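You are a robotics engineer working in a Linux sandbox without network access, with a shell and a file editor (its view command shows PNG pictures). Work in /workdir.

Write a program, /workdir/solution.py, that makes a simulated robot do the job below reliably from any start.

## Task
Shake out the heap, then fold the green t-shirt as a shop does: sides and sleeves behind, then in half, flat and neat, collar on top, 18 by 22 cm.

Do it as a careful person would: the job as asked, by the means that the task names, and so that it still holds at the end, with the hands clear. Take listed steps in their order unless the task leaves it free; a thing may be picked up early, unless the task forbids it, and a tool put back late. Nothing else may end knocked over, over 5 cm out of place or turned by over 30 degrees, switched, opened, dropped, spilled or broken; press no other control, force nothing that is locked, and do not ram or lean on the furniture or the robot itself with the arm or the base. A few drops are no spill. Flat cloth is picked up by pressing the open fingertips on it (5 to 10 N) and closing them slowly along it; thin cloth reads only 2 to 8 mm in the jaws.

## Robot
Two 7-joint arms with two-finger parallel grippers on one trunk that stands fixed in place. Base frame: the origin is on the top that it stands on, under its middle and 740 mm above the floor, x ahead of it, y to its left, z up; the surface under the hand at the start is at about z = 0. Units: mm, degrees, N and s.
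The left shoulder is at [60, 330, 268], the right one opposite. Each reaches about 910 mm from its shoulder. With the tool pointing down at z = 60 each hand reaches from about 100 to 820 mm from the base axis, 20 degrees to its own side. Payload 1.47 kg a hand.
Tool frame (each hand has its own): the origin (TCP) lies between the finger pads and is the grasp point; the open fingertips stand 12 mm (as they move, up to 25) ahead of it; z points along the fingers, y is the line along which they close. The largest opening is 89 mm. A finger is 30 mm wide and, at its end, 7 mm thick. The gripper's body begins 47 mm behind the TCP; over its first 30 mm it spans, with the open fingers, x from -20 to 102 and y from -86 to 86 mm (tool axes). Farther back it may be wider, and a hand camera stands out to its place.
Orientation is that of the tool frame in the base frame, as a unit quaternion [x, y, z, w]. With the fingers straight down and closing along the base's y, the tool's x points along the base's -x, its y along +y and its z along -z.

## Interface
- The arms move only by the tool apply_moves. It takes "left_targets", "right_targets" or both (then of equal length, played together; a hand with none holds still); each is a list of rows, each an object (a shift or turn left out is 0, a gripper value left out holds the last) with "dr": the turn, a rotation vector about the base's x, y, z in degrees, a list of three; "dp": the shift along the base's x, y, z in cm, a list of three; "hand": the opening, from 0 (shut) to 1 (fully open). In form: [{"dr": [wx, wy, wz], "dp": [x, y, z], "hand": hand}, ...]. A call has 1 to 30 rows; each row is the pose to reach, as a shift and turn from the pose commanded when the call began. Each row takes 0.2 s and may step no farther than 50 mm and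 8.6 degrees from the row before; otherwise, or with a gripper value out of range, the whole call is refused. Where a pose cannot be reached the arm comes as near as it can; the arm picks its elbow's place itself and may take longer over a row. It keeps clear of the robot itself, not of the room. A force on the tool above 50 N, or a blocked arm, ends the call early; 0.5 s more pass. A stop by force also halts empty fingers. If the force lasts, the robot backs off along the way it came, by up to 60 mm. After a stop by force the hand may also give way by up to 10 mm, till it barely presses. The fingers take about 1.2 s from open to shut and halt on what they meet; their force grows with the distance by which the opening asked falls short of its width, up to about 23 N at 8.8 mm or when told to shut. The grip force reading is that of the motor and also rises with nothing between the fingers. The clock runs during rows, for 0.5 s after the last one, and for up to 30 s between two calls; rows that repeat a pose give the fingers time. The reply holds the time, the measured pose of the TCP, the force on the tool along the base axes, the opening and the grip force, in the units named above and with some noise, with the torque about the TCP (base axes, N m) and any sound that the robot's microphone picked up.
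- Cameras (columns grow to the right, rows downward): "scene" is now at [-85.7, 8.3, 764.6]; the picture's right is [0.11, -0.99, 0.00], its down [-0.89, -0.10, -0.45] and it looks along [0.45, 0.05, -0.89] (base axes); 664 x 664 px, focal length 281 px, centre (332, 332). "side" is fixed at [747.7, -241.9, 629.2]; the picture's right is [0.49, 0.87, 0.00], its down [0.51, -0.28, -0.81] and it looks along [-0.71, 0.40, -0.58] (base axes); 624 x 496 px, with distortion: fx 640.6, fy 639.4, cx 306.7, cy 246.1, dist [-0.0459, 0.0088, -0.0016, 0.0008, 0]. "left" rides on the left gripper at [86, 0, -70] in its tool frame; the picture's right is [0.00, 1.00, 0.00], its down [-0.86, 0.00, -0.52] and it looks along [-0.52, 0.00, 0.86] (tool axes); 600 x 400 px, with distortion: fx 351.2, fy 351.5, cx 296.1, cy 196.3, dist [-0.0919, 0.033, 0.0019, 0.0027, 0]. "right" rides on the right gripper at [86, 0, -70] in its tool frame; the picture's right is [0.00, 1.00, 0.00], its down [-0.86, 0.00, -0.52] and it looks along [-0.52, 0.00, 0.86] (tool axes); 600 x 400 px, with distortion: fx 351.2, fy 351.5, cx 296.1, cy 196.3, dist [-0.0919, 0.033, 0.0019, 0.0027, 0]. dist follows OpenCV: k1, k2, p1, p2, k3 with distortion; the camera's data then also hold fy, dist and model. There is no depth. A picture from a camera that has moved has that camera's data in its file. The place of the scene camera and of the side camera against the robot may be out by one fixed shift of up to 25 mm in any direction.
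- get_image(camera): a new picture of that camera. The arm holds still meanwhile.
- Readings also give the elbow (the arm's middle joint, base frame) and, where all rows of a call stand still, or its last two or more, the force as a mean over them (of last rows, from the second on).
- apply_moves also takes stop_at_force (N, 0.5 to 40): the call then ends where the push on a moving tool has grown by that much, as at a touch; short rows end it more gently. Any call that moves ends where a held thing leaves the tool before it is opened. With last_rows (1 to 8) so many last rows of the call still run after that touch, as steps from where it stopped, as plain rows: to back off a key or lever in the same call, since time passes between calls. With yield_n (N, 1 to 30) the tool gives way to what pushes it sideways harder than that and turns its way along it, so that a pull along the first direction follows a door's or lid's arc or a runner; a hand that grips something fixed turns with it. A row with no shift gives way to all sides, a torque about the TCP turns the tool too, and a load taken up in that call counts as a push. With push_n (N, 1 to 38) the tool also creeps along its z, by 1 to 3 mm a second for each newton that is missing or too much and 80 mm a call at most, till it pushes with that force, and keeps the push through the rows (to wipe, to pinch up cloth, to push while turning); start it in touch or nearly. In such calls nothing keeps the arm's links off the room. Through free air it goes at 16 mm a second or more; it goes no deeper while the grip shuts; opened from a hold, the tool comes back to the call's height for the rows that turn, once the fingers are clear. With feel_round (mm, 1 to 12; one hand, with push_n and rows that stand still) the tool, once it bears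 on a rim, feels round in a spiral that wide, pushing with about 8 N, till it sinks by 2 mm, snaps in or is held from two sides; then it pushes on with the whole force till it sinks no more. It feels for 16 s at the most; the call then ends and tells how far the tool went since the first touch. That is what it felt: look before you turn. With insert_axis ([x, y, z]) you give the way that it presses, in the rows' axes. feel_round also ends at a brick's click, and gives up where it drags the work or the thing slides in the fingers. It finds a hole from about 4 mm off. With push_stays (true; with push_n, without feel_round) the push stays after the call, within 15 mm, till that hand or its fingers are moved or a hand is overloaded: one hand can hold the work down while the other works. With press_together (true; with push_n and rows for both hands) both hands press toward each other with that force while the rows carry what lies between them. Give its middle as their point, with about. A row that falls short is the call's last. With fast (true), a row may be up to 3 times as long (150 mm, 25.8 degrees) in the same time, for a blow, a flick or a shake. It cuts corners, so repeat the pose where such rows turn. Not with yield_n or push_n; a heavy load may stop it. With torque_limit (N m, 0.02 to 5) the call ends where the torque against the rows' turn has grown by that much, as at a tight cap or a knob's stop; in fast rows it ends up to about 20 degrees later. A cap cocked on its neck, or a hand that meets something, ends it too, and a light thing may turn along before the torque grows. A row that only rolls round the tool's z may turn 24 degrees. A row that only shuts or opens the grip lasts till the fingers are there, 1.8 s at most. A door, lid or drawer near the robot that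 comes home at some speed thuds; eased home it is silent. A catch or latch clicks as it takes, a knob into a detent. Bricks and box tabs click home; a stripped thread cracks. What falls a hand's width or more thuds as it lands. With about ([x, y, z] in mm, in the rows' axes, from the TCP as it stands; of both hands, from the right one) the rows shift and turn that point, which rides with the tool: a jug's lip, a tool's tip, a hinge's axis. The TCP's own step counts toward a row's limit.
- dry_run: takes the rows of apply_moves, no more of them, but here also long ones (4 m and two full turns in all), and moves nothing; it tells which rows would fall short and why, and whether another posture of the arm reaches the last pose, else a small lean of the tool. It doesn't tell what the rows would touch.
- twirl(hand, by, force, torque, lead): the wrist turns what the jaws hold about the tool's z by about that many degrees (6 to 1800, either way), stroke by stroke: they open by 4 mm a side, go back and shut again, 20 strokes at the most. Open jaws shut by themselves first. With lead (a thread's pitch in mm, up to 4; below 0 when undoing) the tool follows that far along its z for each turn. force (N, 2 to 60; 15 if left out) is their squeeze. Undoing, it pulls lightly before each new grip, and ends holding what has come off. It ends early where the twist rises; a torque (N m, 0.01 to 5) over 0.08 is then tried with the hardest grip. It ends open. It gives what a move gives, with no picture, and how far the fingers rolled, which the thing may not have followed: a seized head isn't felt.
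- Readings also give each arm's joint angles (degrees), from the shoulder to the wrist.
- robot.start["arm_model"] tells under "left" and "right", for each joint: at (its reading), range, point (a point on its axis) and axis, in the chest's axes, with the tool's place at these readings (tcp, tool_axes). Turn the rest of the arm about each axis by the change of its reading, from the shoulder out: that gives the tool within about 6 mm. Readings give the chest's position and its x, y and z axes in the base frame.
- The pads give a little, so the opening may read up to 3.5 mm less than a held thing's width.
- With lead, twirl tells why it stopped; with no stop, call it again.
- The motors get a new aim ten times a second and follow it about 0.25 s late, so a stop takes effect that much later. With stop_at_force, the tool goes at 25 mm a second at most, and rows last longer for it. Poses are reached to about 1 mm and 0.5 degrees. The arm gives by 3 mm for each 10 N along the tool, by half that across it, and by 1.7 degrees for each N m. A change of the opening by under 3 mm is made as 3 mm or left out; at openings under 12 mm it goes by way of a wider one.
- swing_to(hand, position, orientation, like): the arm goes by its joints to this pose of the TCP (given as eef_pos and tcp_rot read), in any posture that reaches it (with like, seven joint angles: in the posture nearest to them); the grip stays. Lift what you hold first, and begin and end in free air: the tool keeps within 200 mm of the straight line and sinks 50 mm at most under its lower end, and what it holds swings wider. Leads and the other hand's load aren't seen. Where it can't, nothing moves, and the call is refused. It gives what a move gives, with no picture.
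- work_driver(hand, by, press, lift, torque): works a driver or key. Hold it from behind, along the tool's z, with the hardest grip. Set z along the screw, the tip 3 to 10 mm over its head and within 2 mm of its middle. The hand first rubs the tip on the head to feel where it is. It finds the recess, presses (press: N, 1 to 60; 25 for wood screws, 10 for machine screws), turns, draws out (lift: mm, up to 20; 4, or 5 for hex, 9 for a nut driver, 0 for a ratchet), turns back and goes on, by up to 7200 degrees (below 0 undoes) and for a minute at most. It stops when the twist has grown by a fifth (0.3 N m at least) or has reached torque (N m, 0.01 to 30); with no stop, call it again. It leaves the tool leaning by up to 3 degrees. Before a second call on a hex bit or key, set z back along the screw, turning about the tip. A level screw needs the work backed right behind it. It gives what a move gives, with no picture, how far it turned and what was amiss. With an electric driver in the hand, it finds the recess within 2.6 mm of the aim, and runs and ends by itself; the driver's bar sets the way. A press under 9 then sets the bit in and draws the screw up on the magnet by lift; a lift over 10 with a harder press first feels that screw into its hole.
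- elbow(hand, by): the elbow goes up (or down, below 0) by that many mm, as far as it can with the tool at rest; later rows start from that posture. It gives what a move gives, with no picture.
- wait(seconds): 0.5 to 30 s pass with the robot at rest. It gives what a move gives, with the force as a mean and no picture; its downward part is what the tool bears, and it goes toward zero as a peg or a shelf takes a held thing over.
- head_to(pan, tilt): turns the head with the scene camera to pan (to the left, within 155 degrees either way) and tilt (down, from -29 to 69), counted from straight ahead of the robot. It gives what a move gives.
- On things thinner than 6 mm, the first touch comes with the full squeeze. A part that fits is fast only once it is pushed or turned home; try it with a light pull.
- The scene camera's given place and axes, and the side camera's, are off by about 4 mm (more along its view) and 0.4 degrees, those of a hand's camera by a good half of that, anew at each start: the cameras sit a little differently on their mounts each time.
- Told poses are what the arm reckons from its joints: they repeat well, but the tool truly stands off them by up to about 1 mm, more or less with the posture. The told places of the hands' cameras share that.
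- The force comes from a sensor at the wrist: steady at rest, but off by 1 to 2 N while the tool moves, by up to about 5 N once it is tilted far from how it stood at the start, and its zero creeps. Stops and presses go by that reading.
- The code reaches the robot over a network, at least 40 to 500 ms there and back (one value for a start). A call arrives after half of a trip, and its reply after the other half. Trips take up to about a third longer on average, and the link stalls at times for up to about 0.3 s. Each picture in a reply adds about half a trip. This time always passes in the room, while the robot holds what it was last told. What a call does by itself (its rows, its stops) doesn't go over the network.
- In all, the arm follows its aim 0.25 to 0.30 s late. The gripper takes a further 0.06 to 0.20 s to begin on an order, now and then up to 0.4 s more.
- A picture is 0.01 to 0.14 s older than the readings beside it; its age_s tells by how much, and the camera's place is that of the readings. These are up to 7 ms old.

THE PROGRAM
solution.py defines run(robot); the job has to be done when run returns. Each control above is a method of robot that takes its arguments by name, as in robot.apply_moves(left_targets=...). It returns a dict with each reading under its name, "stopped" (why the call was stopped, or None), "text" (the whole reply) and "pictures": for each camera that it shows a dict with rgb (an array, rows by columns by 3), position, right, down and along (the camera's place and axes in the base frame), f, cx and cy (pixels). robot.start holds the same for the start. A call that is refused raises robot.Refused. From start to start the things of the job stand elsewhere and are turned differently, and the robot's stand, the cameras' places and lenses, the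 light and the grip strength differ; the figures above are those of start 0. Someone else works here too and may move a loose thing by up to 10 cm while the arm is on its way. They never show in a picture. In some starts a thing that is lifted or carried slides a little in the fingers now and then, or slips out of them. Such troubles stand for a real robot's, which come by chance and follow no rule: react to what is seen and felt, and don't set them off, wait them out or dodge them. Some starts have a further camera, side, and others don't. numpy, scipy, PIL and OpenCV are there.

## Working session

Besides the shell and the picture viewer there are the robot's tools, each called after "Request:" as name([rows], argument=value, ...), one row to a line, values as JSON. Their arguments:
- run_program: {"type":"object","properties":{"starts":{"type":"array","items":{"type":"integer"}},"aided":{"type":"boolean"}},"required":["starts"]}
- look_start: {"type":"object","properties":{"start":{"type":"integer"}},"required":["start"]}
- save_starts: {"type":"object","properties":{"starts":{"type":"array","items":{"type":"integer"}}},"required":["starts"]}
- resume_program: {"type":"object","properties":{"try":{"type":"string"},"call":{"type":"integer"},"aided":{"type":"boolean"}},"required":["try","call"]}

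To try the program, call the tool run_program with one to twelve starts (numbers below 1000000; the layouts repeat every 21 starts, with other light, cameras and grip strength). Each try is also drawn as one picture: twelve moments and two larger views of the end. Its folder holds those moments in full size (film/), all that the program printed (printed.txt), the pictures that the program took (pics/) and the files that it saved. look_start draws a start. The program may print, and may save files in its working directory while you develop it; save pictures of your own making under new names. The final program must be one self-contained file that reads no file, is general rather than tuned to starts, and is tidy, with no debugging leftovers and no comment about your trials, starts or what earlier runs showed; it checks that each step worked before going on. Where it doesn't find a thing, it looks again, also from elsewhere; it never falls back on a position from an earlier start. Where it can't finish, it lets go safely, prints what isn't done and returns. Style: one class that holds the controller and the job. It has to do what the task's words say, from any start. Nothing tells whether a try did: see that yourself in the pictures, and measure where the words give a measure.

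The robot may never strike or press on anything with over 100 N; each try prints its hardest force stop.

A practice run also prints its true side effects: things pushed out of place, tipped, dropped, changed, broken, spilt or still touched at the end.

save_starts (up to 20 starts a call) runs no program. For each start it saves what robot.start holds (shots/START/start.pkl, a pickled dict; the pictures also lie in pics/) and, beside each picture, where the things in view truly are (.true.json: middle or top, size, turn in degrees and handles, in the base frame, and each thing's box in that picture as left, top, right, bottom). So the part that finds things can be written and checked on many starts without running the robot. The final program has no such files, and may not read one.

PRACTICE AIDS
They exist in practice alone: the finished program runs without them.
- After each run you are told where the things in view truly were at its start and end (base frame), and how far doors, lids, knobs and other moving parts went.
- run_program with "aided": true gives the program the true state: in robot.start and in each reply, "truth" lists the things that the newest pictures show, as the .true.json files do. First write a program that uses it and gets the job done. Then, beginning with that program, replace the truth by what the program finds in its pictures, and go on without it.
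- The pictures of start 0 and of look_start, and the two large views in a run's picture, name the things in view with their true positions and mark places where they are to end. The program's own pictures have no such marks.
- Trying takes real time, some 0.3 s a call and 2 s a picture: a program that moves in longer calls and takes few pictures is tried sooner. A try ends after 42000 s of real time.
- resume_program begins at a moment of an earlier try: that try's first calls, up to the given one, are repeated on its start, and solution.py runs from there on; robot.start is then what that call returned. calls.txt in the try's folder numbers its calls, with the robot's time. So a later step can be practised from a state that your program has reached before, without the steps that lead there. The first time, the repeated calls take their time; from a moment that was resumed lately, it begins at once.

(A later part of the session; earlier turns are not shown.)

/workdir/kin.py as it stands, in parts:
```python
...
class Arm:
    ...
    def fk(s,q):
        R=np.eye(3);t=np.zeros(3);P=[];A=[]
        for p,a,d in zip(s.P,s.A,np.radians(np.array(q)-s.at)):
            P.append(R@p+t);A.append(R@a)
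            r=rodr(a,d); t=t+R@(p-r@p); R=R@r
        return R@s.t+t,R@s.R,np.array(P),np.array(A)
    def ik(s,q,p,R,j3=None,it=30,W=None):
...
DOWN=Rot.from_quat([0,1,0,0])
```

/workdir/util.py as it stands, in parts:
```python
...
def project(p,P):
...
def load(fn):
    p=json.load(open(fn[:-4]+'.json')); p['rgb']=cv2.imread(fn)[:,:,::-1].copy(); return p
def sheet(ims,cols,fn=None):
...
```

Request:
run_program(starts=[0,1,2,3,21,22,23,24], aided=true)

```text
start 0: the program ran to its end; ended at 11 s after 6 calls; force stops 0; side effects: none; picture: runs/005_start0/film.png
truly, at the start (base frame, mm): green t-shirt middle [300.0, 16.0, 28.0], its own corners (two of the hem, then the upper outer ends) [[365.0, 7.0, 2.0], [325.0, 90.0, 2.0], [291.0, 113.0, 1.0], [355.0, -59.0, 1.0]], the middle of its top edge [199.0, 23.0, 2.0], 20% lying open
truly, at the end (base frame, mm): green t-shirt middle [300.0, 16.0, 28.0], its own corners (two of the hem, then the upper outer ends) [[365.0, 7.0, 2.0], [325.0, 90.0, 2.0], [291.0, 113.0, 1.0], [355.0, -59.0, 1.0]], the middle of its top edge [199.0, 23.0, 2.0], 20% lying open
begin 15:31:57
move 5 {} real 8.6 t 1.8 None []
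   left [279.4, 35.8, 229.9] [0.3, 0.2, -0.1] 88.9 [71.4, -20.7, -16.4, 136.5, -6.4, 63.6, -121.2] [55.9, 387.8, 559.9]
pic left 1.9 {'own_corners': [[365.0, 7.0, 2.0], [325.0, 90.0, 2.0], [291.0, 113.0, 1.0], [355.0, -59.0, 1.0]], 'neck': [199.0, 23.0, 2.0], 'lies_open': 0.2}
move 7 {} real 9.9 t 4.2 None []
   left [381.0, 220.9, 40.6] [0.3, -0.2, 0.5] 88.9 [60.2, -2.0, -42.0, 155.8, -2.8, 25.9, -159.2] [105.1, 323.0, 561.9]
move 1 {'stop_at_force': 4} real 9.2 t 6.5 stopped in row 1 (left hand): the force on the tool changed by as much as was asked; the commanded pose now lies on the row's line, as far along as the tool got []
   left [380.3, 219.6, 12.5] [0.5, 0.2, 1.2] 88.9 [59.8, 5.8, -38.6, 155.8, 10.8, 19.9, -168.7] [123.9, 285.1, 555.1]
move 1 {'push_n': 6} real 12.6 t 8.8 stopped in row 6 (left hand): the held thing left the tool; the commanded pose is now the measured one []
   left [381.2, 219.1, 23.5] [0.1, -0.1, -0.1] 46.5 [60.3, 2.8, -40.3, 155.8, 4.9, 22.1, -164.5] [115.9, 299.2, 559.0]
move 1 {'push_n': 6} real 10.5 t 11.3 None []
   left [381.8, 219.1, 24.7] [-1.1, 1.1, 5.1] 0.0 [60.2, 2.7, -40.3, 155.7, 4.6, 22.3, -164.4] [116.1, 300.0, 558.8]
end 15:32:50

start 1: the program ran to its end; ended at 7 s after 3 calls; force stops 0; side effects: none; picture: runs/005_start1/film.png
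truly, at the start (base frame, mm): green t-shirt middle [259.0, -51.0, 28.0], its own corners (two of the hem, then the upper outer ends) [[312.0, -90.0, 2.0], [315.0, 2.0, 2.0], [295.0, 38.0, 1.0], [272.0, -144.0, 1.0]], the middle of its top edge [172.0, 2.0, 2.0], 20% lying open
truly, at the end (base frame, mm): green t-shirt middle [259.0, -51.0, 28.0], its own corners (two of the hem, then the upper outer ends) [[312.0, -90.0, 2.0], [315.0, 2.0, 2.0], [295.0, 38.0, 1.0], [272.0, -144.0, 1.0]], the middle of its top edge [172.0, 2.0, 2.0], 20% lying open
begin 15:31:08
move 5 {} real 6.7 t 1.7 None []
   left [238.4, -31.2, 229.5] [0.1, 0.1, -0.1] 88.8 [48.8, -12.9, 14.0, 129.9, 3.3, 62.8, -119.1] [39.9, 332.9, 565.0]
pic left 2.3 {'own_corners': [[312.0, -90.0, 2.0], [315.0, 2.0, 2.0], [295.0, 38.0, 1.0], [272.0, -144.0, 1.0]], 'neck': [172.0, 2.0, 2.0], 'lies_open': 0.2}
[ 11.2 -32.3  10.  134.1   5.5  77.9 108.6] True
swing real 22.1 t 7.2 None []
   left [349.9, 199.7, 299.4] [0.1, 0.3, 0.0] 88.8 [9.5, -32.4, 11.3, 134.1, 6.3, 77.9, 108.0] [-53.9, 339.0, 543.1]
time_s: 7.2
left_eef_pos: [349.9, 199.7, 299.4]
left_tcp_rot: [0.705, 0.709, -0.001, 0.0]
left_contact_force: [0.1, 0.3, 0.0]
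left_moment: [-0.05, 0.02, 0.0]
left_gripper_width: 88.8
left_grip_force: 0.0
left_joint angles: [9.5, -32.4, 11.3, 134.1, 6.3, 77.9, 108.0]
left_elbow: [-53.9, 339.0, 543.1]
right_eef_pos: [422.0, -317.6, 259.1]
right_tcp_rot: [0.0, 1.0, 0.0, 0.0]
right_contact_force: [0.0, 0.0, 0.0]
right_moment: [0.01, 0.01, 0.0]
right_gripper_width: 88.8
right_grip_force: 0.0
right_joint angles: [-50.4, -32.0, 43.6, 132.5, 22.4, 73.1, 161.7]
right_elbow: [10.0, -212.1, 536.9]
chest position: [-0.1, -0.1, 268.1]
chest axes: [[1.0, 0.0, 0.0], [0.0, 1.0, 0.0], [0.0, 0.0, 1.0]]
head pan, tilt: [-7.3, 64.7]
end 15:31:39

start 2: the program ran to its end; ended at 4 s after 3 calls; force stops 0; side effects: none; picture: runs/005_start2/film.png
truly, at the start (base frame, mm): green t-shirt middle [175.0, 21.0, 28.0], its own corners (two of the hem, then the upper outer ends) [[110.0, 25.0, 2.0], [157.0, -54.0, 2.0], [193.0, -74.0, 1.0], [114.0, 92.0, 1.0]], the middle of its top edge [278.0, 23.0, 2.0], 20% lying open
truly, at the end (base frame, mm): green t-shirt middle [175.0, 21.0, 28.0], its own corners (two of the hem, then the upper outer ends) [[110.0, 25.0, 2.0], [157.0, -54.0, 2.0], [193.0, -74.0, 1.0], [114.0, 92.0, 1.0]], the middle of its top edge [278.0, 23.0, 2.0], 20% lying open
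begin 15:31:08
move 6 {} real 7.2 t 2.0 None []
   right [199.9, 0.5, 229.8] [0.1, -0.2, 0.3] 88.8 [57.2, -21.6, 9.0, 137.8, 3.6, 63.8, -116.0] [21.1, -376.0, 560.0]
pic right 1.8 {'own_corners': [[110.0, 25.0, 2.0], [157.0, -54.0, 2.0], [193.0, -74.0, 1.0], [114.0, 92.0, 1.0]], 'neck': [278.0, 23.0, 2.0], 'lies_open': 0.2}
elbow real 6.4 t 3.6 None []
   right [199.8, 0.6, 229.9] [0.1, -0.2, -0.1] 88.8 [12.6, -32.7, 47.0, 136.6, 25.0, 69.1, -134.8] [-73.0, -321.0, 534.0]
time_s: 3.6
left_eef_pos: [418.0, 198.7, 291.9]
left_tcp_rot: [0.0, 1.0, -0.001, 0.0]
left_contact_force: [0.1, -0.1, -0.1]
left_moment: [0.02, 0.02, 0.01]
left_gripper_width: 88.8
left_grip_force: 0.1
left_joint angles: [35.5, -19.5, -13.2, 125.4, -4.5, 73.6, -155.8]
left_elbow: [26.9, 368.9, 560.9]
right_eef_pos: [199.8, 0.6, 229.9]
right_tcp_rot: [0.0, 1.0, -0.001, 0.0]
right_contact_force: [0.1, -0.2, -0.1]
right_moment: [0.02, 0.0, 0.0]
right_gripper_width: 88.8
right_grip_force: 0.0
right_joint angles: [12.6, -32.7, 47.0, 136.6, 25.0, 69.1, -134.8]
right_elbow: [-73.0, -321.0, 534.0]
chest position: [0.1, -0.1, 268.0]
chest axes: [[1.0, 0.0, 0.0], [0.0, 1.0, 0.0], [0.0, 0.0, 1.0]]
head pan, tilt: [6.5, 68.9]
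end 15:31:23

start 3: the program ran to its end; ended at 4 s after 3 calls; force stops 0; side effects: none; picture: runs/005_start3/film.png
truly, at the start (base frame, mm): green t-shirt middle [226.0, 6.0, 28.0], its own corners (two of the hem, then the upper outer ends) [[291.0, -2.0, 2.0], [249.0, 80.0, 2.0], [215.0, 101.0, 1.0], [283.0, -69.0, 1.0]], the middle of its top edge [124.0, 10.0, 2.0], 21% lying open
truly, at the end (base frame, mm): green t-shirt middle [226.0, 6.0, 28.0], its own corners (two of the hem, then the upper outer ends) [[291.0, -2.0, 2.0], [249.0, 80.0, 2.0], [215.0, 101.0, 1.0], [283.0, -69.0, 1.0]], the middle of its top edge [124.0, 10.0, 2.0], 21% lying open
begin 15:31:08
move 7 {} real 9.1 t 2.2 None []
   left [205.6, 26.4, 230.3] [0.3, 0.0, 0.1] 88.9 [38.5, -28.6, 22.9, 141.4, 11.7, 65.6, -126.1] [-29.0, 375.1, 548.1]
pic left 2.0 {'own_corners': [[291.0, -2.0, 2.0], [249.0, 80.0, 2.0], [215.0, 101.0, 1.0], [283.0, -69.0, 1.0]], 'neck': [124.0, 10.0, 2.0], 'lies_open': 0.21}
move 2 {'fast': True} real 4.9 t 3.6 None []
   left [350.3, 200.0, 300.4] [-0.2, 0.2, 0.0] 88.9 [26.4, -31.6, -2.0, 134.0, -0.7, 77.6, -155.1] [-37.0, 379.9, 545.1]
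end 15:31:24

start 21: the program ran to its end; ended at 8 s after 3 calls; force stops 0; side effects: none; picture: runs/005_start21/film.png
truly, at the start (base frame, mm): green t-shirt middle [300.0, 16.0, 28.0], its own corners (two of the hem, then the upper outer ends) [[365.0, 7.0, 2.0], [325.0, 90.0, 2.0], [291.0, 113.0, 1.0], [355.0, -59.0, 1.0]], the middle of its top edge [199.0, 23.0, 2.0], 20% lying open
truly, at the end (base frame, mm): green t-shirt middle [300.0, 16.0, 28.0], its own corners (two of the hem, then the upper outer ends) [[365.0, 7.0, 2.0], [325.0, 90.0, 2.0], [291.0, 113.0, 1.0], [355.0, -59.0, 1.0]], the middle of its top edge [199.0, 23.0, 2.0], 20% lying open
begin 15:31:08
move 5 {} real 7.0 t 1.7 None []
   left [280.2, 35.3, 229.5] [0.2, 0.0, 0.2] 88.8 [53.1, -19.4, 0.2, 136.2, -0.1, 63.5, -126.7] [31.1, 368.1, 562.0]
pic left 2.5 {'own_corners': [[365.0, 7.0, 2.0], [325.0, 90.0, 2.0], [291.0, 113.0, 1.0], [355.0, -59.0, 1.0]], 'neck': [199.0, 23.0, 2.0], 'lies_open': 0.2}
[ 11.2 -32.3  10.  134.1   5.4  77.9 108.6] True
swing real 24.4 t 7.6 None []
   left [350.0, 199.9, 300.3] [-0.1, 0.1, -0.1] 88.8 [8.5, -32.7, 12.0, 134.2, 6.8, 77.8, 107.2] [-56.0, 336.1, 541.8]
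time_s: 7.6
left_eef_pos: [350.0, 199.9, 300.3]
left_tcp_rot: [0.707, 0.707, 0.0, 0.002]
left_contact_force: [-0.1, 0.1, -0.1]
left_moment: [-0.02, -0.02, 0.0]
left_gripper_width: 88.8
left_grip_force: 0.0
left_joint angles: [8.5, -32.7, 12.0, 134.2, 6.8, 77.8, 107.2]
left_elbow: [-56.0, 336.1, 541.8]
right_eef_pos: [430.8, -171.4, 286.4]
right_tcp_rot: [0.001, 1.0, 0.0, 0.0]
right_contact_force: [0.0, 0.1, 0.0]
right_moment: [-0.03, -0.01, -0.01]
right_gripper_width: 88.8
right_grip_force: 0.0
right_joint angles: [49.9, -16.0, -23.7, 122.3, -6.7, 72.5, -150.9]
right_elbow: [53.9, -369.9, 562.9]
chest position: [-0.0, -0.1, 267.9]
chest axes: [[1.0, 0.0, 0.0], [0.0, 1.0, 0.0], [0.0, 0.0, 1.0]]
head pan, tilt: [-2.3, 66.8]
end 15:31:42

start 22: the program ran to its end; ended at 3 s after 3 calls; force stops 0; side effects: none; picture: runs/005_start22/film.png
truly, at the start (base frame, mm): green t-shirt middle [259.0, -51.0, 28.0], its own corners (two of the hem, then the upper outer ends) [[312.0, -90.0, 2.0], [315.0, 2.0, 2.0], [295.0, 38.0, 1.0], [272.0, -144.0, 1.0]], the middle of its top edge [172.0, 2.0, 2.0], 20% lying open
truly, at the end (base frame, mm): green t-shirt middle [259.0, -51.0, 28.0], its own corners (two of the hem, then the upper outer ends) [[312.0, -90.0, 2.0], [315.0, 2.0, 2.0], [295.0, 38.0, 1.0], [272.0, -144.0, 1.0]], the middle of its top edge [172.0, 2.0, 2.0], 20% lying open
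begin 15:31:08
move 7 {} real 7.7 t 2.0 None []
   left [238.5, -30.9, 230.1] [0.2, 0.0, 0.2] 88.7 [27.9, -15.5, 33.3, 130.0, 9.1, 63.2, -123.8] [15.1, 321.1, 562.1]
pic left 1.8 {'own_corners': [[312.0, -90.0, 2.0], [315.0, 2.0, 2.0], [295.0, 38.0, 1.0], [272.0, -144.0, 1.0]], 'neck': [172.0, 2.0, 2.0], 'lies_open': 0.2}
elbow real 4.9 t 3.5 None []
   left [238.4, -31.0, 230.2] [0.3, -0.1, 0.0] 88.7 [-6.1, -29.1, 61.1, 128.5, 27.1, 69.0, -138.9] [-54.9, 272.1, 536.0]
time_s: 3.5
left_eef_pos: [238.4, -31.0, 230.2]
left_tcp_rot: [0.0, 1.0, 0.002, -0.001]
left_contact_force: [0.3, -0.1, 0.0]
left_moment: [0.01, 0.04, 0.0]
left_gripper_width: 88.7
left_grip_force: 0.0
left_joint angles: [-6.1, -29.1, 61.1, 128.5, 27.1, 69.0, -138.9]
left_elbow: [-54.9, 272.1, 536.0]
right_eef_pos: [371.1, -277.1, 348.5]
right_tcp_rot: [0.001, 1.0, 0.0, 0.0]
right_contact_force: [0.0, 0.0, 0.0]
right_moment: [0.01, 0.0, 0.0]
right_gripper_width: 88.7
right_grip_force: 0.1
right_joint angles: [35.0, -33.5, -18.0, 125.8, -9.9, 86.6, -159.4]
right_elbow: [-29.0, -412.1, 540.2]
chest position: [0.1, -0.1, 268.0]
chest axes: [[1.0, 0.0, 0.0], [0.0, 1.0, 0.0], [0.0, 0.0, 1.0]]
head pan, tilt: [-10.8, 62.9]
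end 15:31:22

start 23: the program ran to its end; ended at 5 s after 3 calls; force stops 0; side effects: none; picture: runs/005_start23/film.png
truly, at the start (base frame, mm): green t-shirt middle [175.0, 21.0, 28.0], its own corners (two of the hem, then the upper outer ends) [[110.0, 25.0, 2.0], [157.0, -54.0, 2.0], [193.0, -74.0, 1.0], [114.0, 92.0, 1.0]], the middle of its top edge [278.0, 23.0, 2.0], 20% lying open
truly, at the end (base frame, mm): green t-shirt middle [175.0, 21.0, 28.0], its own corners (two of the hem, then the upper outer ends) [[110.0, 25.0, 2.0], [157.0, -54.0, 2.0], [193.0, -74.0, 1.0], [114.0, 92.0, 1.0]], the middle of its top edge [278.0, 23.0, 2.0], 20% lying open
begin 15:31:55
move 6 {} real 10.5 t 2.6 None []
   right [200.7, 0.9, 229.7] [-0.2, -0.1, -0.3] 88.8 [57.6, -21.6, 8.3, 137.8, 3.7, 63.6, -116.2] [22.0, -376.1, 559.9]
pic right 1.6 {'own_corners': [[110.0, 25.0, 2.0], [157.0, -54.0, 2.0], [193.0, -74.0, 1.0], [114.0, 92.0, 1.0]], 'neck': [278.0, 23.0, 2.0], 'lies_open': 0.2}
move 2 {'fast': True} real 7.4 t 4.7 None []
   right [348.9, -198.6, 300.5] [-0.2, 0.0, 0.0] 88.8 [44.8, -33.4, -15.5, 134.1, -8.9, 78.3, -146.4] [-15.0, -424.0, 541.0]
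end 15:32:14

start 24: the program ran to its end; ended at 14 s after 6 calls; force stops 0; side effects: none; picture: runs/005_start24/film.png
truly, at the start (base frame, mm): green t-shirt middle [226.0, 6.0, 28.0], its own corners (two of the hem, then the upper outer ends) [[291.0, -2.0, 2.0], [249.0, 80.0, 2.0], [215.0, 101.0, 1.0], [283.0, -69.0, 1.0]], the middle of its top edge [124.0, 10.0, 2.0], 21% lying open
truly, at the end (base frame, mm): green t-shirt middle [226.0, 6.0, 28.0], its own corners (two of the hem, then the upper outer ends) [[291.0, -2.0, 2.0], [249.0, 80.0, 2.0], [215.0, 101.0, 1.0], [283.0, -69.0, 1.0]], the middle of its top edge [124.0, 10.0, 2.0], 21% lying open
begin 15:31:08
move 5 {} real 7.1 t 1.8 None []
   left [205.6, 26.3, 230.1] [0.0, 0.2, -0.1] 88.8 [44.5, -27.7, 17.7, 141.6, 8.8, 65.0, -123.4] [-17.1, 382.8, 551.0]
pic left 3.0 {'own_corners': [[291.0, -2.0, 2.0], [249.0, 80.0, 2.0], [215.0, 101.0, 1.0], [283.0, -69.0, 1.0]], 'neck': [124.0, 10.0, 2.0], 'lies_open': 0.21}
move 8 {} real 13.8 t 5.5 None []
   left [380.7, 218.8, 40.3] [-0.2, 0.0, 0.2] 88.8 [27.3, -1.4, -8.3, 155.7, -0.4, 25.7, -160.7] [102.9, 315.9, 562.2]
move 1 {'stop_at_force': 4} real 11.9 t 7.8 stopped in row 1 (left hand): the force on the tool changed by as much as was asked; the commanded pose now lies on the row's line, as far along as the tool got []
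   left [380.4, 219.4, 12.5] [-0.4, 0.1, 0.9] 88.8 [27.1, 4.5, -7.7, 155.9, 1.8, 19.6, -162.4] [130.1, 302.0, 555.9]
move 1 {'push_n': 6} real 9.9 t 10.0 stopped in row 2 (left hand): the held thing left the tool; the commanded pose is now the measured one []
   left [382.1, 219.6, 23.7] [0.0, 0.2, 0.1] 44.3 [26.9, 2.3, -7.8, 155.6, 0.8, 22.2, -161.6] [120.0, 307.9, 559.0]
move 1 {'push_n': 6} real 17.9 t 13.4 None []
   left [382.3, 219.3, 24.5] [-2.2, 0.8, 6.1] 0.0 [26.9, 2.2, -7.8, 155.6, 0.8, 22.3, -161.7] [119.1, 308.0, 559.1]
end 15:32:12
```

```bash
cd /workdir; ls runs; grep -H -E "^(begin|end)" runs/*/printed.txt; head -40 /tmp/top.log
```

```text
002_start1
004_start0
005_start0
005_start1
005_start2
005_start21
005_start22
005_start23
005_start24
005_start3
runs/005_start0/printed.txt:begin 15:31:57
runs/005_start0/printed.txt:end 15:32:50
runs/005_start1/printed.txt:begin 15:31:08
runs/005_start1/printed.txt:end 15:31:39
runs/005_start2/printed.txt:begin 15:31:08
runs/005_start2/printed.txt:end 15:31:23
runs/005_start21/printed.txt:begin 15:31:08
runs/005_start21/printed.txt:end 15:31:42
runs/005_start22/printed.txt:begin 15:31:08
runs/005_start22/printed.txt:end 15:31:22
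runs/005_start23/printed.txt:begin 15:31:55
runs/005_start23/printed.txt:end 15:32:14
runs/005_start24/printed.txt:begin 15:31:08
runs/005_start24/printed.txt:end 15:32:12
runs/005_start3/printed.txt:begin 15:31:08
runs/005_start3/printed.txt:end 15:31:24
15:29:20
%CPU   RSS CMD
 0.2 12756 /process_api --firecracker-init --addr 0.0.0.0:2024 --max-ws-buffer-size 32768 --block-local-connections --lo
 0.1     0 [kdamond.0]
15:29:35
%CPU   RSS CMD
 0.2 12756 /process_api --firecracker-init --addr 0.0.0.0:2024 --max-ws-buffer-size 32768 --block-local-connections --lo
 0.1     0 [kdamond.0]
15:29:50
%CPU   RSS CMD
 0.2 12756 /process_api --firecracker-init --addr 0.0.0.0:2024 --max-ws-buffer-size 32768 --block-local-connections --lo
 0.1     0 [kdamond.0]
15:30:05
%CPU   RSS CMD
 0.2 12756 /process_api --firecracker-init --addr 0.0.0.0:2024 --max-ws-buffer-size 32768 --block-local-connections --lo
 0.1     0 [kdamond.0]
15:30:20
%CPU   RSS CMD
 0.2 12756 /process_api --firecracker-init --addr 0.0.0.0:2024 --max-ws-buffer-size 32768 --block-local-connections --lo
 0.1     0 [kdamond.0]
15:30:35
%CPU   RSS CMD
 0.2 12756 /process_api --firecracker-init --addr 0.0.0.0:2024 --max-ws-buffer-size 32768 --block-local-connections --lo
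 0.1     0 [kdamond.0]
15:30:50
%CPU   RSS CMD
 0.2 12756 /process_api --firecracker-init --addr 0.0.0.0:2024 --max-ws-buffer-size 32768 --block-local-connections --lo
 0.1     0 [kdamond.0]
15:31:05
%CPU   RSS CMD
 0.2 12756 /process_api --firecracker-init --addr 0.0.0.0:2024 --max-ws-buffer-size 32768 --block-local-connections --lo
 0.1     0 [kdamond.0]
```

```bash
cd /workdir; pkill -f "seq 1 40"; python3 -c "
from util import *
ims=[]
for s in (0,1,2,3):
    f=sorted(glob.glob(f'runs/005_start{s}/pics/002*.png'))[0]; p=load(f); im=cv2.imread(f)
    t=json.load(open(f'shots/{s}/pics/000_scene.true.json'))['things'][0]
    for k,P in enumerate(t['own_corners']+[t['neck']]):
        u=project(p,P).astype(int); cv2.putText(im,'HHSSN'[k],tuple(u),0,0.4,(0,0,255),1); cv2.circle(im,tuple(u),2,(0,0,255),-1)
    ims.append(cv2.resize(im,None,fx=1.6,fy=1.6,interpolation=cv2.INTER_CUBIC))
sheet(ims,2,'v/a.png')"
```

```text
(no output)
```

View /workdir/v/a.png

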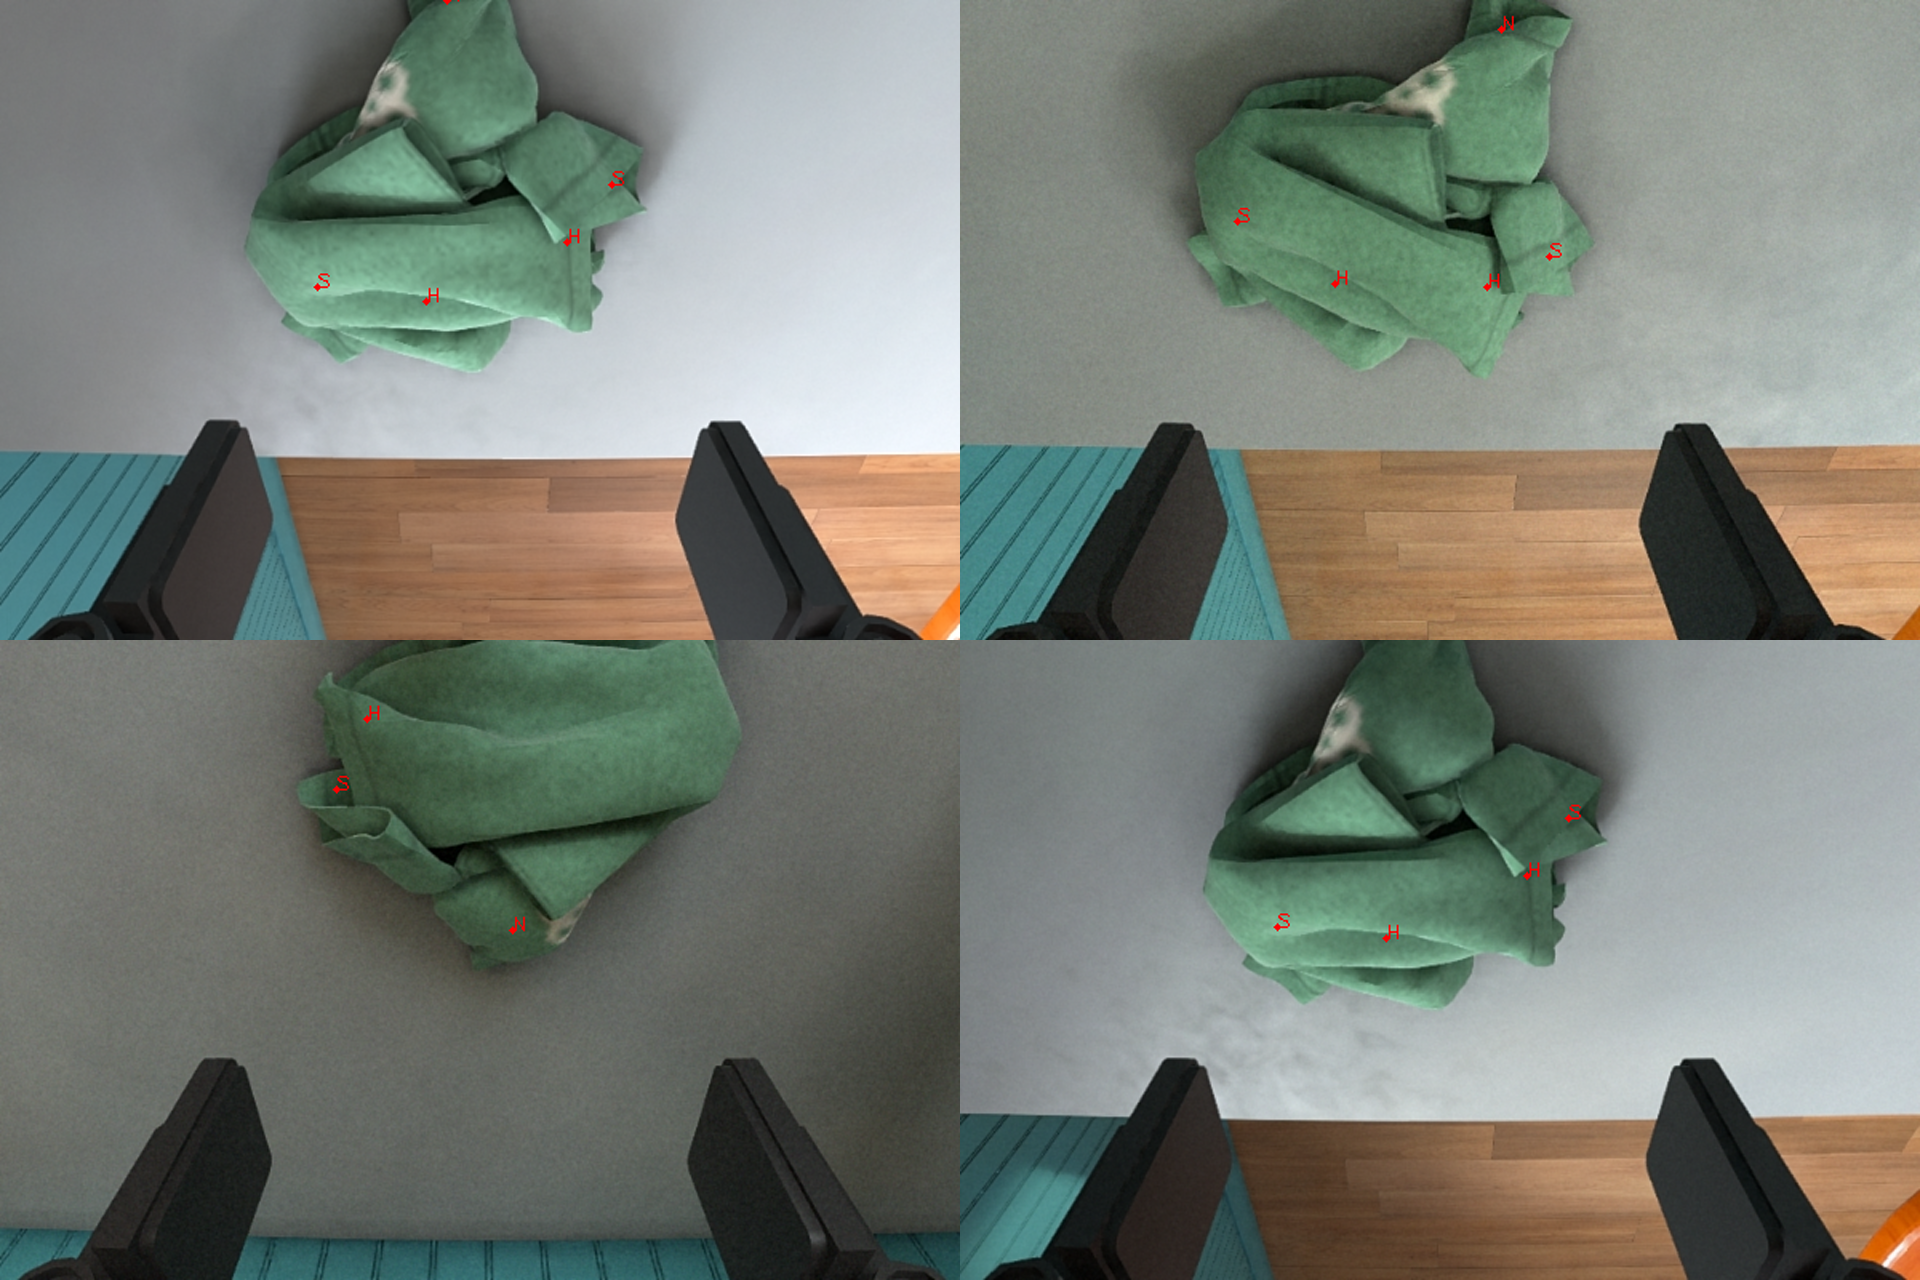

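```bash
cd /workdir; cat > t_leaf.py <<'EOF'
from kin import *
np.set_printoptions(precision=0,suppress=True,linewidth=200)
st=pickle.load(open('shots/0/start.pkl','rb'))
R=Arm(st,'right')
def yaw(a): return Rot.from_euler('z',a,degrees=True)*DOWN
def ext(q):
    t,r,P,A=R.fk(q)
    e=lambda d:P[3]@d+105*abs(A[3]@d)+48*np.sqrt(1-(A[3]@d)**2)
    return -e(np.array([0,-1,0])),-e(np.array([-1,0,0])),e(np.array([0,1,0]))
def go(q,p1,y0,y1):
    p=R.fk(q)[0]; n=int(max(np.linalg.norm(p1-p)/30,abs(y1-y0)/8))+1; ok=True
    for f in np.linspace(0,1,n+1)[1:]:
        q,o=R.ik(q,p+(p1-p)*f,yaw(y0+(y1-y0)*f).as_matrix()); ok&=o
    return q,ok
home=np.array([420,-170,400.])
q=np.array([25,-5,0,100,0,80,25.])
q,_=R.ik(q,home,yaw(180).as_matrix(),0); q0=q
def swivel(q,d):
    for _ in range(int(abs(d)/3)):
        t,r,P,A=R.fk(q); J=np.vstack([np.cross(A,t-P).T/1000,A.T]); n=np.linalg.svd(J)[2][-1]
        q2=q+n*3; 
        s=(R.fk(q2)[2][3]-P[3])@np.cross([0,0,1],P[4]-P[1])
        q,_=R.ik(q+n*3*np.sign(s*d),home,yaw(180).as_matrix())
    return q
T=[[150,-100,25],[250,-220,25],[400,-280,25],[300,0,25],[300,200,25],[160,200,25],[450,-200,25],[150,-150,250],[250,-200,250],[300,-280,300],[400,-280,300],[300,-100,300],[300,100,300],[300,-200,550],[300,-280,550],[400,-280,550],[300,0,600],[300,200,500]]
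for d in (-150,-120,-90,-60,0,60,90,120,150):
    qh=swivel(q0,d); print('swivel',d,qh,R.fk(qh)[2][3],np.array(ext(qh)))
    out=[]
    for p in T:
        q,ok=go(qh,np.array(p,float),180,180); e=ext(q); qb,_=go(q,home,180,180)
        if not ok or e[0]<-460 or e[1]<-180: print('     ',p,ok,q,np.array(e))
EOF
python3 t_leaf.py
```

```text
swivel -150 [125. -55. -53. 100. -45. 113.  66.] [ 222. -487.  462.] [-538.  111. -436.]
      [150, -100, 25] True [134. -57. -85. 167. -76.  59. 119.] [-548.  176. -389.]
      [250, -220, 25] True [ 90. -83. -87. 172. -86.  83.  81.] [-681.   59. -560.]
      [400, -280, 25] True [ 95. -86. -90. 147. -88.  87.  63.] [-671.   91. -561.]
      [300, 0, 25] True [153. -63. -98. 135. -75.  65. 103.] [-483.  238. -322.]
      [300, 200, 25] False [175. -88. -91.  99. -89.  89. 107.] [-353.  306. -254.]
      [160, 200, 25] False [175. -88. -90. 112. -89.  89. 126.] [-352.  306. -254.]
      [450, -200, 25] True [117. -79. -93. 134. -84.  81.  70.] [-631.  184. -498.]
      [150, -150, 250] True [114. -72. -31. 154. -29.  95. 101.] [-630.   77. -493.]
      [250, -200, 250] True [105. -79. -40. 149. -41. 103.  85.] [-648.   56. -535.]
      [300, -280, 300] True [ 99. -82. -38. 138. -43. 115.  72.] [-659.   25. -554.]
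      [400, -280, 300] True [105. -75. -50. 124. -53. 112.  62.] [-634.   65. -535.]
      [300, -100, 300] True [124. -60. -50. 128. -42.  98.  87.] [-557.  114. -452.]
      [300, -200, 550] True [121. -42. -35.  79. -31. 133.  71.] [-508.   55. -400.]
      [300, -280, 550] True [113. -48. -29.  81. -34. 139.  66.] [-546.   41. -442.]
      [400, -280, 550] True [123. -42. -46.  66. -45. 137.  50.] [-508.   68. -397.]
      [300, 0, 600] False [172. -16. -83.  49. -21. 134.  76.] [-338.   26. -239.]
      [300, 200, 500] False [175. -32. -94.  49. -39. 122.  90.] [-354.  110. -230.]
swivel -120 [110. -40. -55. 102. -32. 102.  55.] [ 156. -471.  512.] [-556.   46. -385.]
      [150, -100, 25] True [118. -24. -63. 171. -48.  29. 101.] [-489.   35. -299.]
      [250, -220, 25] True [ 86. -54. -80. 173. -74.  55.  77.] [-665.   33. -463.]
      [400, -280, 25] True [ 96. -58. -94. 148. -75.  61.  59.] [-670.   89. -475.]
      [300, 200, 25] False [175. -88. -91.  99. -88.  89. 107.] [-353.  306. -254.]
      [160, 200, 25] False [175. -88. -90. 112. -89.  89. 126.] [-352.  306. -254.]
      [450, -200, 25] True [ 121.  -51. -103.  136.  -67.   55.   64.] [-610.  164. -401.]
      [150, -150, 250] True [ 98. -65. -22. 155. -20.  88.  89.] [-622.   -2. -518.]
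      [250, -200, 250] True [ 90. -68. -36. 151. -33.  92.  73.] [-656.  -23. -516.]
      [300, -280, 300] True [ 84. -71. -37. 139. -36. 104.  60.] [-672.  -47. -522.]
      [400, -280, 300] True [ 91. -60. -51. 126. -43.  98.  52.] [-651.    3. -483.]
      [300, -100, 300] True [106. -46. -44. 130. -30.  87.  74.] [-569.   33. -421.]
      [300, -200, 550] True [104. -35. -34.  80. -24. 127.  60.] [-523.    6. -378.]
      [300, -280, 550] True [ 97. -42. -30.  82. -27. 132.  54.] [-563.   -9. -416.]
      [400, -280, 550] True [108. -33. -51.  68. -33. 129.  40.] [-530.   28. -353.]
      [300, 0, 600] False [ 175.  -23. -107.   26.  -36.  143.   72.] [-375.   80. -208.]
      [300, 200, 500] False [175. -32. -94.  49. -39. 122.  90.] [-354.  110. -230.]
swivel -90 [ 91. -27. -49. 103. -20.  95.  43.] [ 102. -432.  545.] [-537.   -4. -326.]
      [150, -100, 25] True [ 97. -16. -36. 173. -26.  23.  86.] [-461.  -19. -277.]
      [250, -220, 25] True [ 73. -31. -62. 175. -55.  34.  65.] [-584.   -6. -355.]
      [400, -280, 25] True [ 102.  -24. -101.  152.  -48.   33.   43.] [-562.   89. -331.]
      [450, -200, 25] True [ 139.  -23. -124.  139.  -37.   33.   45.] [-506.  127. -275.]
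      [150, -150, 250] True [ 84. -61. -14. 156. -12.  85.  78.] [-632.  -66. -493.]
      [250, -200, 250] True [ 76. -61. -29. 152. -25.  86.  63.] [-651.  -83. -473.]
      [300, -280, 300] True [ 71. -63. -34. 141. -30.  97.  50.] [-663. -100. -473.]
      [400, -280, 300] True [ 77. -47. -48. 128. -33.  88.  41.] [-629.  -41. -421.]
      [300, -100, 300] True [ 89. -36. -34. 131. -20.  81.  64.] [-561.  -26. -378.]
      [300, -200, 550] True [ 88. -30. -30.  81. -17. 124.  51.] [-528.  -32. -344.]
      [300, -280, 550] True [ 82. -37. -29.  84. -22. 128.  45.] [-567.  -47. -379.]
      [400, -280, 550] True [ 91. -23. -52.  70. -21. 123.  29.] [-523.   -0. -305.]
      [300, 0, 600] False [ 78.  21. -61.  30.  26. 139.  36.] [-328.   56.  -97.]
      [300, 200, 500] False [ 65.  48.  -1.   2.   1. 130.  65.] [-189.   50.  -13.]
swivel -60 [ 69. -19. -36. 104. -11.  92.  34.] [  69. -393.  559.] [-506.  -30. -280.]
      [250, -220, 25] True [ 56. -24. -39. 177. -36.  26.  52.] [-531.  -37. -300.]
      [150, -150, 250] True [ 70. -59.  -5. 156.  -4.  83.  68.] [-627. -128. -459.]
      [250, -200, 250] True [ 62. -55. -20. 153. -17.  81.  53.] [-629. -134. -425.]
      [300, -280, 300] True [ 57. -56. -28. 142. -23.  91.  40.] [-633. -141. -417.]
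      [400, -280, 300] True [ 60. -37. -39. 129. -23.  81.  31.] [-584.  -69. -357.]
      [300, -100, 300] True [ 71. -31. -21. 132. -11.  78.  55.] [-542.  -70. -340.]
      [300, -200, 550] True [ 69. -25. -22.  82. -11. 121.  43.] [-519.  -60. -310.]
      [300, -280, 550] True [ 66. -33. -24.  85. -16. 125.  36.] [-554.  -76. -339.]
      [400, -280, 550] True [ 68. -15. -43.  71. -12. 120.  20.] [-495.  -10. -264.]
      [300, 0, 600] False [ 79.  21. -63.  31.  26. 139.  35.] [-327.   52.  -96.]
      [300, 200, 500] False [ 66.  25.  -1.  44.   0. 111.  65.] [-261.   15.  -87.]
swivel 0 [ 24. -15.  -0. 104.  -0.  91.  24.] [  39. -340.  565.] [-455.  -48. -224.]
      [250, -220, 25] True [ 28. -21.   4. 179.   4.  22.  28.] [-468.  -87. -239.]
      [150, -150, 250] True [ 37. -63.  18. 156.  16.  86.  44.] [-566. -246. -353.]
      [250, -200, 250] True [ 28. -52.   5. 153.   4.  78.  30.] [-532. -212. -303.]
      [300, -280, 300] True [ 20. -48.  -6. 143.  -4.  84.  17.] [-512. -184. -283.]
      [400, -280, 300] True [ 19. -27.  -9. 130.  -4.  76.  12.] [-478.  -86. -253.]
      [300, -100, 300] True [ 30. -29.  11. 132.   5.  77.  38.] [-482. -134. -260.]
      [300, -200, 550] True [ 25. -22.   2.  82.   1. 120.  27.] [-470.  -87. -239.]
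      [300, -280, 550] True [ 22. -27.  -5.  86.  -3. 121.  16.] [-481.  -94. -252.]
      [300, 0, 600] False [ 28.  21.  63.  31. -25. 138.  73.] [-278.   37. -179.]
      [300, 200, 500] False [ 66.  37.  -1.  21.   1. 121.  65.] [-217.   35.  -42.]
swivel 60 [-21. -19.  36. 104.  11.  92.  13.] [  19. -281.  559.] [-396.  -51. -167.]
      [150, -100, 25] True [  9. -36.  77. 169.  63.  40.  26.] [-363. -221. -247.]
      [150, -150, 250] True [  5. -76.  33. 153.  33.  99.  20.] [-440. -285. -213.]
      [250, -200, 250] True [ -6. -60.  28. 152.  24.  85.   7.] [-395. -229. -164.]
      [300, 0, 600] False [ 23.  21.  65.  35. -23. 137.  74.] [-290.   42. -184.]
      [300, 200, 500] False [ 66.  35.  -1.  25.   0. 120.  65.] [-224.   33.  -49.]
swivel 90 [-43. -27.  49. 103.  20.  95.   5.] [  13. -231.  545.] [-346.  -40. -116.]
      [150, -100, 25] True [  3. -61.  85. 167.  78.  63.  18.] [-345. -289. -237.]
      [250, -220, 25] True [-18. -37.  69. 174.  63.  40. -10.] [-332. -180. -133.]
      [400, -280, 25] True [-63.   8.  68. 155. -18.  24.  21.] [-471.   73. -249.]
      [160, 200, 25] True [-44. -60. 112. 107.  64.  63.  41.] [-166. -195.  -58.]
      [150, -150, 250] True [ -7. -85.  36. 152.  38. 107.  10.] [-377. -274. -151.]
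      [250, -200, 250] True [-20. -67.  35. 151.  32.  92.  -4.] [-330. -223. -101.]
      [300, -280, 300] True [-32. -56.  27. 142.  22.  90. -15.] [-313. -183.  -82.]
      [300, 0, 600] False [-100.  -21.  117.   31.   26.  138.   35.] [-327.   52.  -96.]
      [300, 200, 500] False [-113.  -37.  175.   21.    3.  121.   64.] [-221.   35.  -40.]
swivel 120 [-62. -40.  55. 102.  32. 102.  -7.] [  20. -164.  512.] [-278.  -49.  -51.]
      [150, -100, 25] True [  1. -83.  88. 166.  87.  84.  15.] [-335. -292. -234.]
      [250, -220, 25] True [-27. -62.  82. 172.  78.  63. -19.] [-247. -224.  -86.]
      [160, 200, 25] True [-39. -78.  97. 106.  81.  80.  36.] [-158. -201.  -56.]
      [150, -150, 250] True [-19. -93.  37. 150.  42. 116.   0.] [-313. -285.  -93.]
      [250, -200, 250] True [-33. -76.  40. 149.  39. 100. -13.] [-263. -229.  -44.]
      [300, 0, 600] False [-102.  -21.  118.   30.   26.  139.   36.] [-328.   55.  -97.]
      [300, 200, 500] False [-113.  -35.  174.   25.    3.  120.   64.] [-229.   34.  -46.]
swivel 150 [-77. -55.  53. 100.  45. 113. -19.] [  52. -105.  462.] [-205.  -41.   -5.]
      [150, -100, 25] True [   1. -108.   91.  166.   95.  107.   16.] [-332. -298. -235.]
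      [250, -220, 25] True [-30. -89.  89. 172.  89.  89. -22.] [-190. -216.  -88.]
      [160, 200, 25] True [-39. -98.  84. 106.  96.  98.  36.] [-155. -198.  -57.]
      [150, -150, 250] True [ -34. -103.   35.  148.   45.  128.  -12.] [-240. -266.  -37.]
      [250, -200, 250] True [-48. -88.  41. 148.  45. 112. -25.] [-188. -208.    4.]
      [300, 0, 600] False [-94. -21. 115.  37.  21. 136.  33.] [-324.   33.  -94.]
      [300, 200, 500] False [-111.  -26.  174.   43.    2.  111.   63.] [-259.   12.  -80.]
```

```bash
cd /workdir; cat > t_col.py <<'EOF'
from util import *
np.set_printoptions(precision=2,suppress=True,linewidth=200)
for s in sorted(map(int,os.listdir('shots'))):
    d=pickle.load(open(f'shots/{s}/start.pkl','rb')); t=json.load(open(f'shots/{s}/pics/000_scene.true.json'))['things'][0]
    c=np.array(t['centre']); out=''
    for cam in ('scene','left','right'):
        p=d['pictures'][cam]; L=np.log(p['rgb'].astype(float)+8); F=np.dstack([L[...,1]-L[...,0],L[...,1]-L[...,2],p['rgb'][...,1]])
        def samp(P):
            u=project(p,P).astype(int); ok=(u[:,0]>0)&(u[:,1]>0)&(u[:,0]<F.shape[1])&(u[:,1]<(250 if cam!='scene' else 660))
            return F[u[ok,1],u[ok,0]]
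        a=np.linspace(0,6.28,200); ring=lambda r,z:np.c_[c[0]+r*np.cos(a),c[1]+r*np.sin(a),a*0+z]
        T=samp(np.vstack([ring(165,0),ring(185,0)])); S=samp(np.vstack([ring(r,40) for r in(20,35,50)]))
        if len(T)>20 and len(S)>50:
            t0=np.median(T,0); out+=f' {cam[0]} T{t0} S{np.median(S,0)[:2]-t0[:2]}'
    print(s,out)
EOF
python3 t_col.py
```

```text
0  s T[  0.05  -0.01 144.  ] S[0.3 0.2] l T[  0.03  -0.02 186.  ] S[0.31 0.21]
1  s T[  0.     0.08 126.  ] S[0.31 0.21]
2  s T[  0.06   0.04 115.  ] S[0.31 0.2 ]
3  s T[  0.04   0.   180.  ] S[0.3 0.2]
4  s T[  0.01   0.05 117.  ] S[0.29 0.21]
5  s T[  0.02   0.07 108.  ] S[0.31 0.23] r T[ -0.01   0.02 172.  ] S[0.32 0.19]
6  s T[ 0.02  0.06 98.  ] S[0.32 0.2 ]
7  s T[  0.     0.04 130.  ] S[0.31 0.23] l T[  0.02  -0.01 129.  ] S[0.31 0.21]
8  s T[ -0.01   0.01 133.  ] S[0.3  0.21]
9  s T[  0.     0.07 105.  ] S[0.32 0.18]
10  s T[ -0.01   0.07 105.  ] S[0.31 0.22]
11  s T[  0.04  -0.02 197.  ] S[0.3 0.2]
12  s T[ -0.03   0.1  123.  ] S[0.31 0.2 ] l T[  0.     0.08 152.  ] S[0.28 0.23]
13  s T[  0.02   0.01 138.  ] S[0.3  0.21] l T[  0.02  -0.01 147.  ] S[0.32 0.2 ] r T[  0.04   0.   155.  ] S[0.31 0.2 ]
14  s T[ 0.   -0.02 99.  ] S[0.31 0.2 ]
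15  s T[  0.01   0.02 166.  ] S[0.31 0.22] r T[  0.03   0.02 151.  ] S[0.32 0.2 ]
16  s T[  0.03   0.03 196.  ] S[0.32 0.22] r T[  0.04   0.02 234.  ] S[0.31 0.21]
17  s T[  0.07  -0.03 125.  ] S[0.3  0.24] l T[  0.03  -0.02 142.  ] S[0.3  0.22]
18  s T[ -0.01   0.07 140.  ] S[0.3 0.2] l T[  0.     0.01 146.  ] S[0.31 0.21]
19  s T[  0.04   0.02 152.  ] S[0.3 0.2] l T[  0.09  -0.05 189.  ] S[0.3  0.21]
20  s T[-0.03  0.08 98.  ] S[0.35 0.16]
21  s T[  0.08  -0.04 114.  ] S[0.31 0.21] l T[  0.08  -0.03 159.  ] S[0.31 0.21]
22  s T[  0.02   0.05 147.  ] S[0.3  0.21] r T[  0.02   0.03 163.  ] S[0.32 0.18]
23  s T[  0.08  -0.02 118.  ] S[0.31 0.2 ]
42  s T[ -0.01   0.05 129.  ] S[0.3  0.21] r T[  0.01   0.   137.  ] S[0.31 0.2 ]
44  s T[  0.     0.04 107.  ] S[0.3  0.19]
1000  s T[  0.01   0.02 186.  ] S[0.29 0.19] l T[ -0.09   0.06 204.  ] S[0.3  0.21]
1001  s T[  0.01   0.03 115.  ] S[0.32 0.18]
54321  s T[  0.03   0.02 129.  ] S[0.3  0.22] l T[  0.01   0.01 144.  ] S[0.32 0.21] r T[  0.     0.03 171.5 ] S[0.31 0.19]
```

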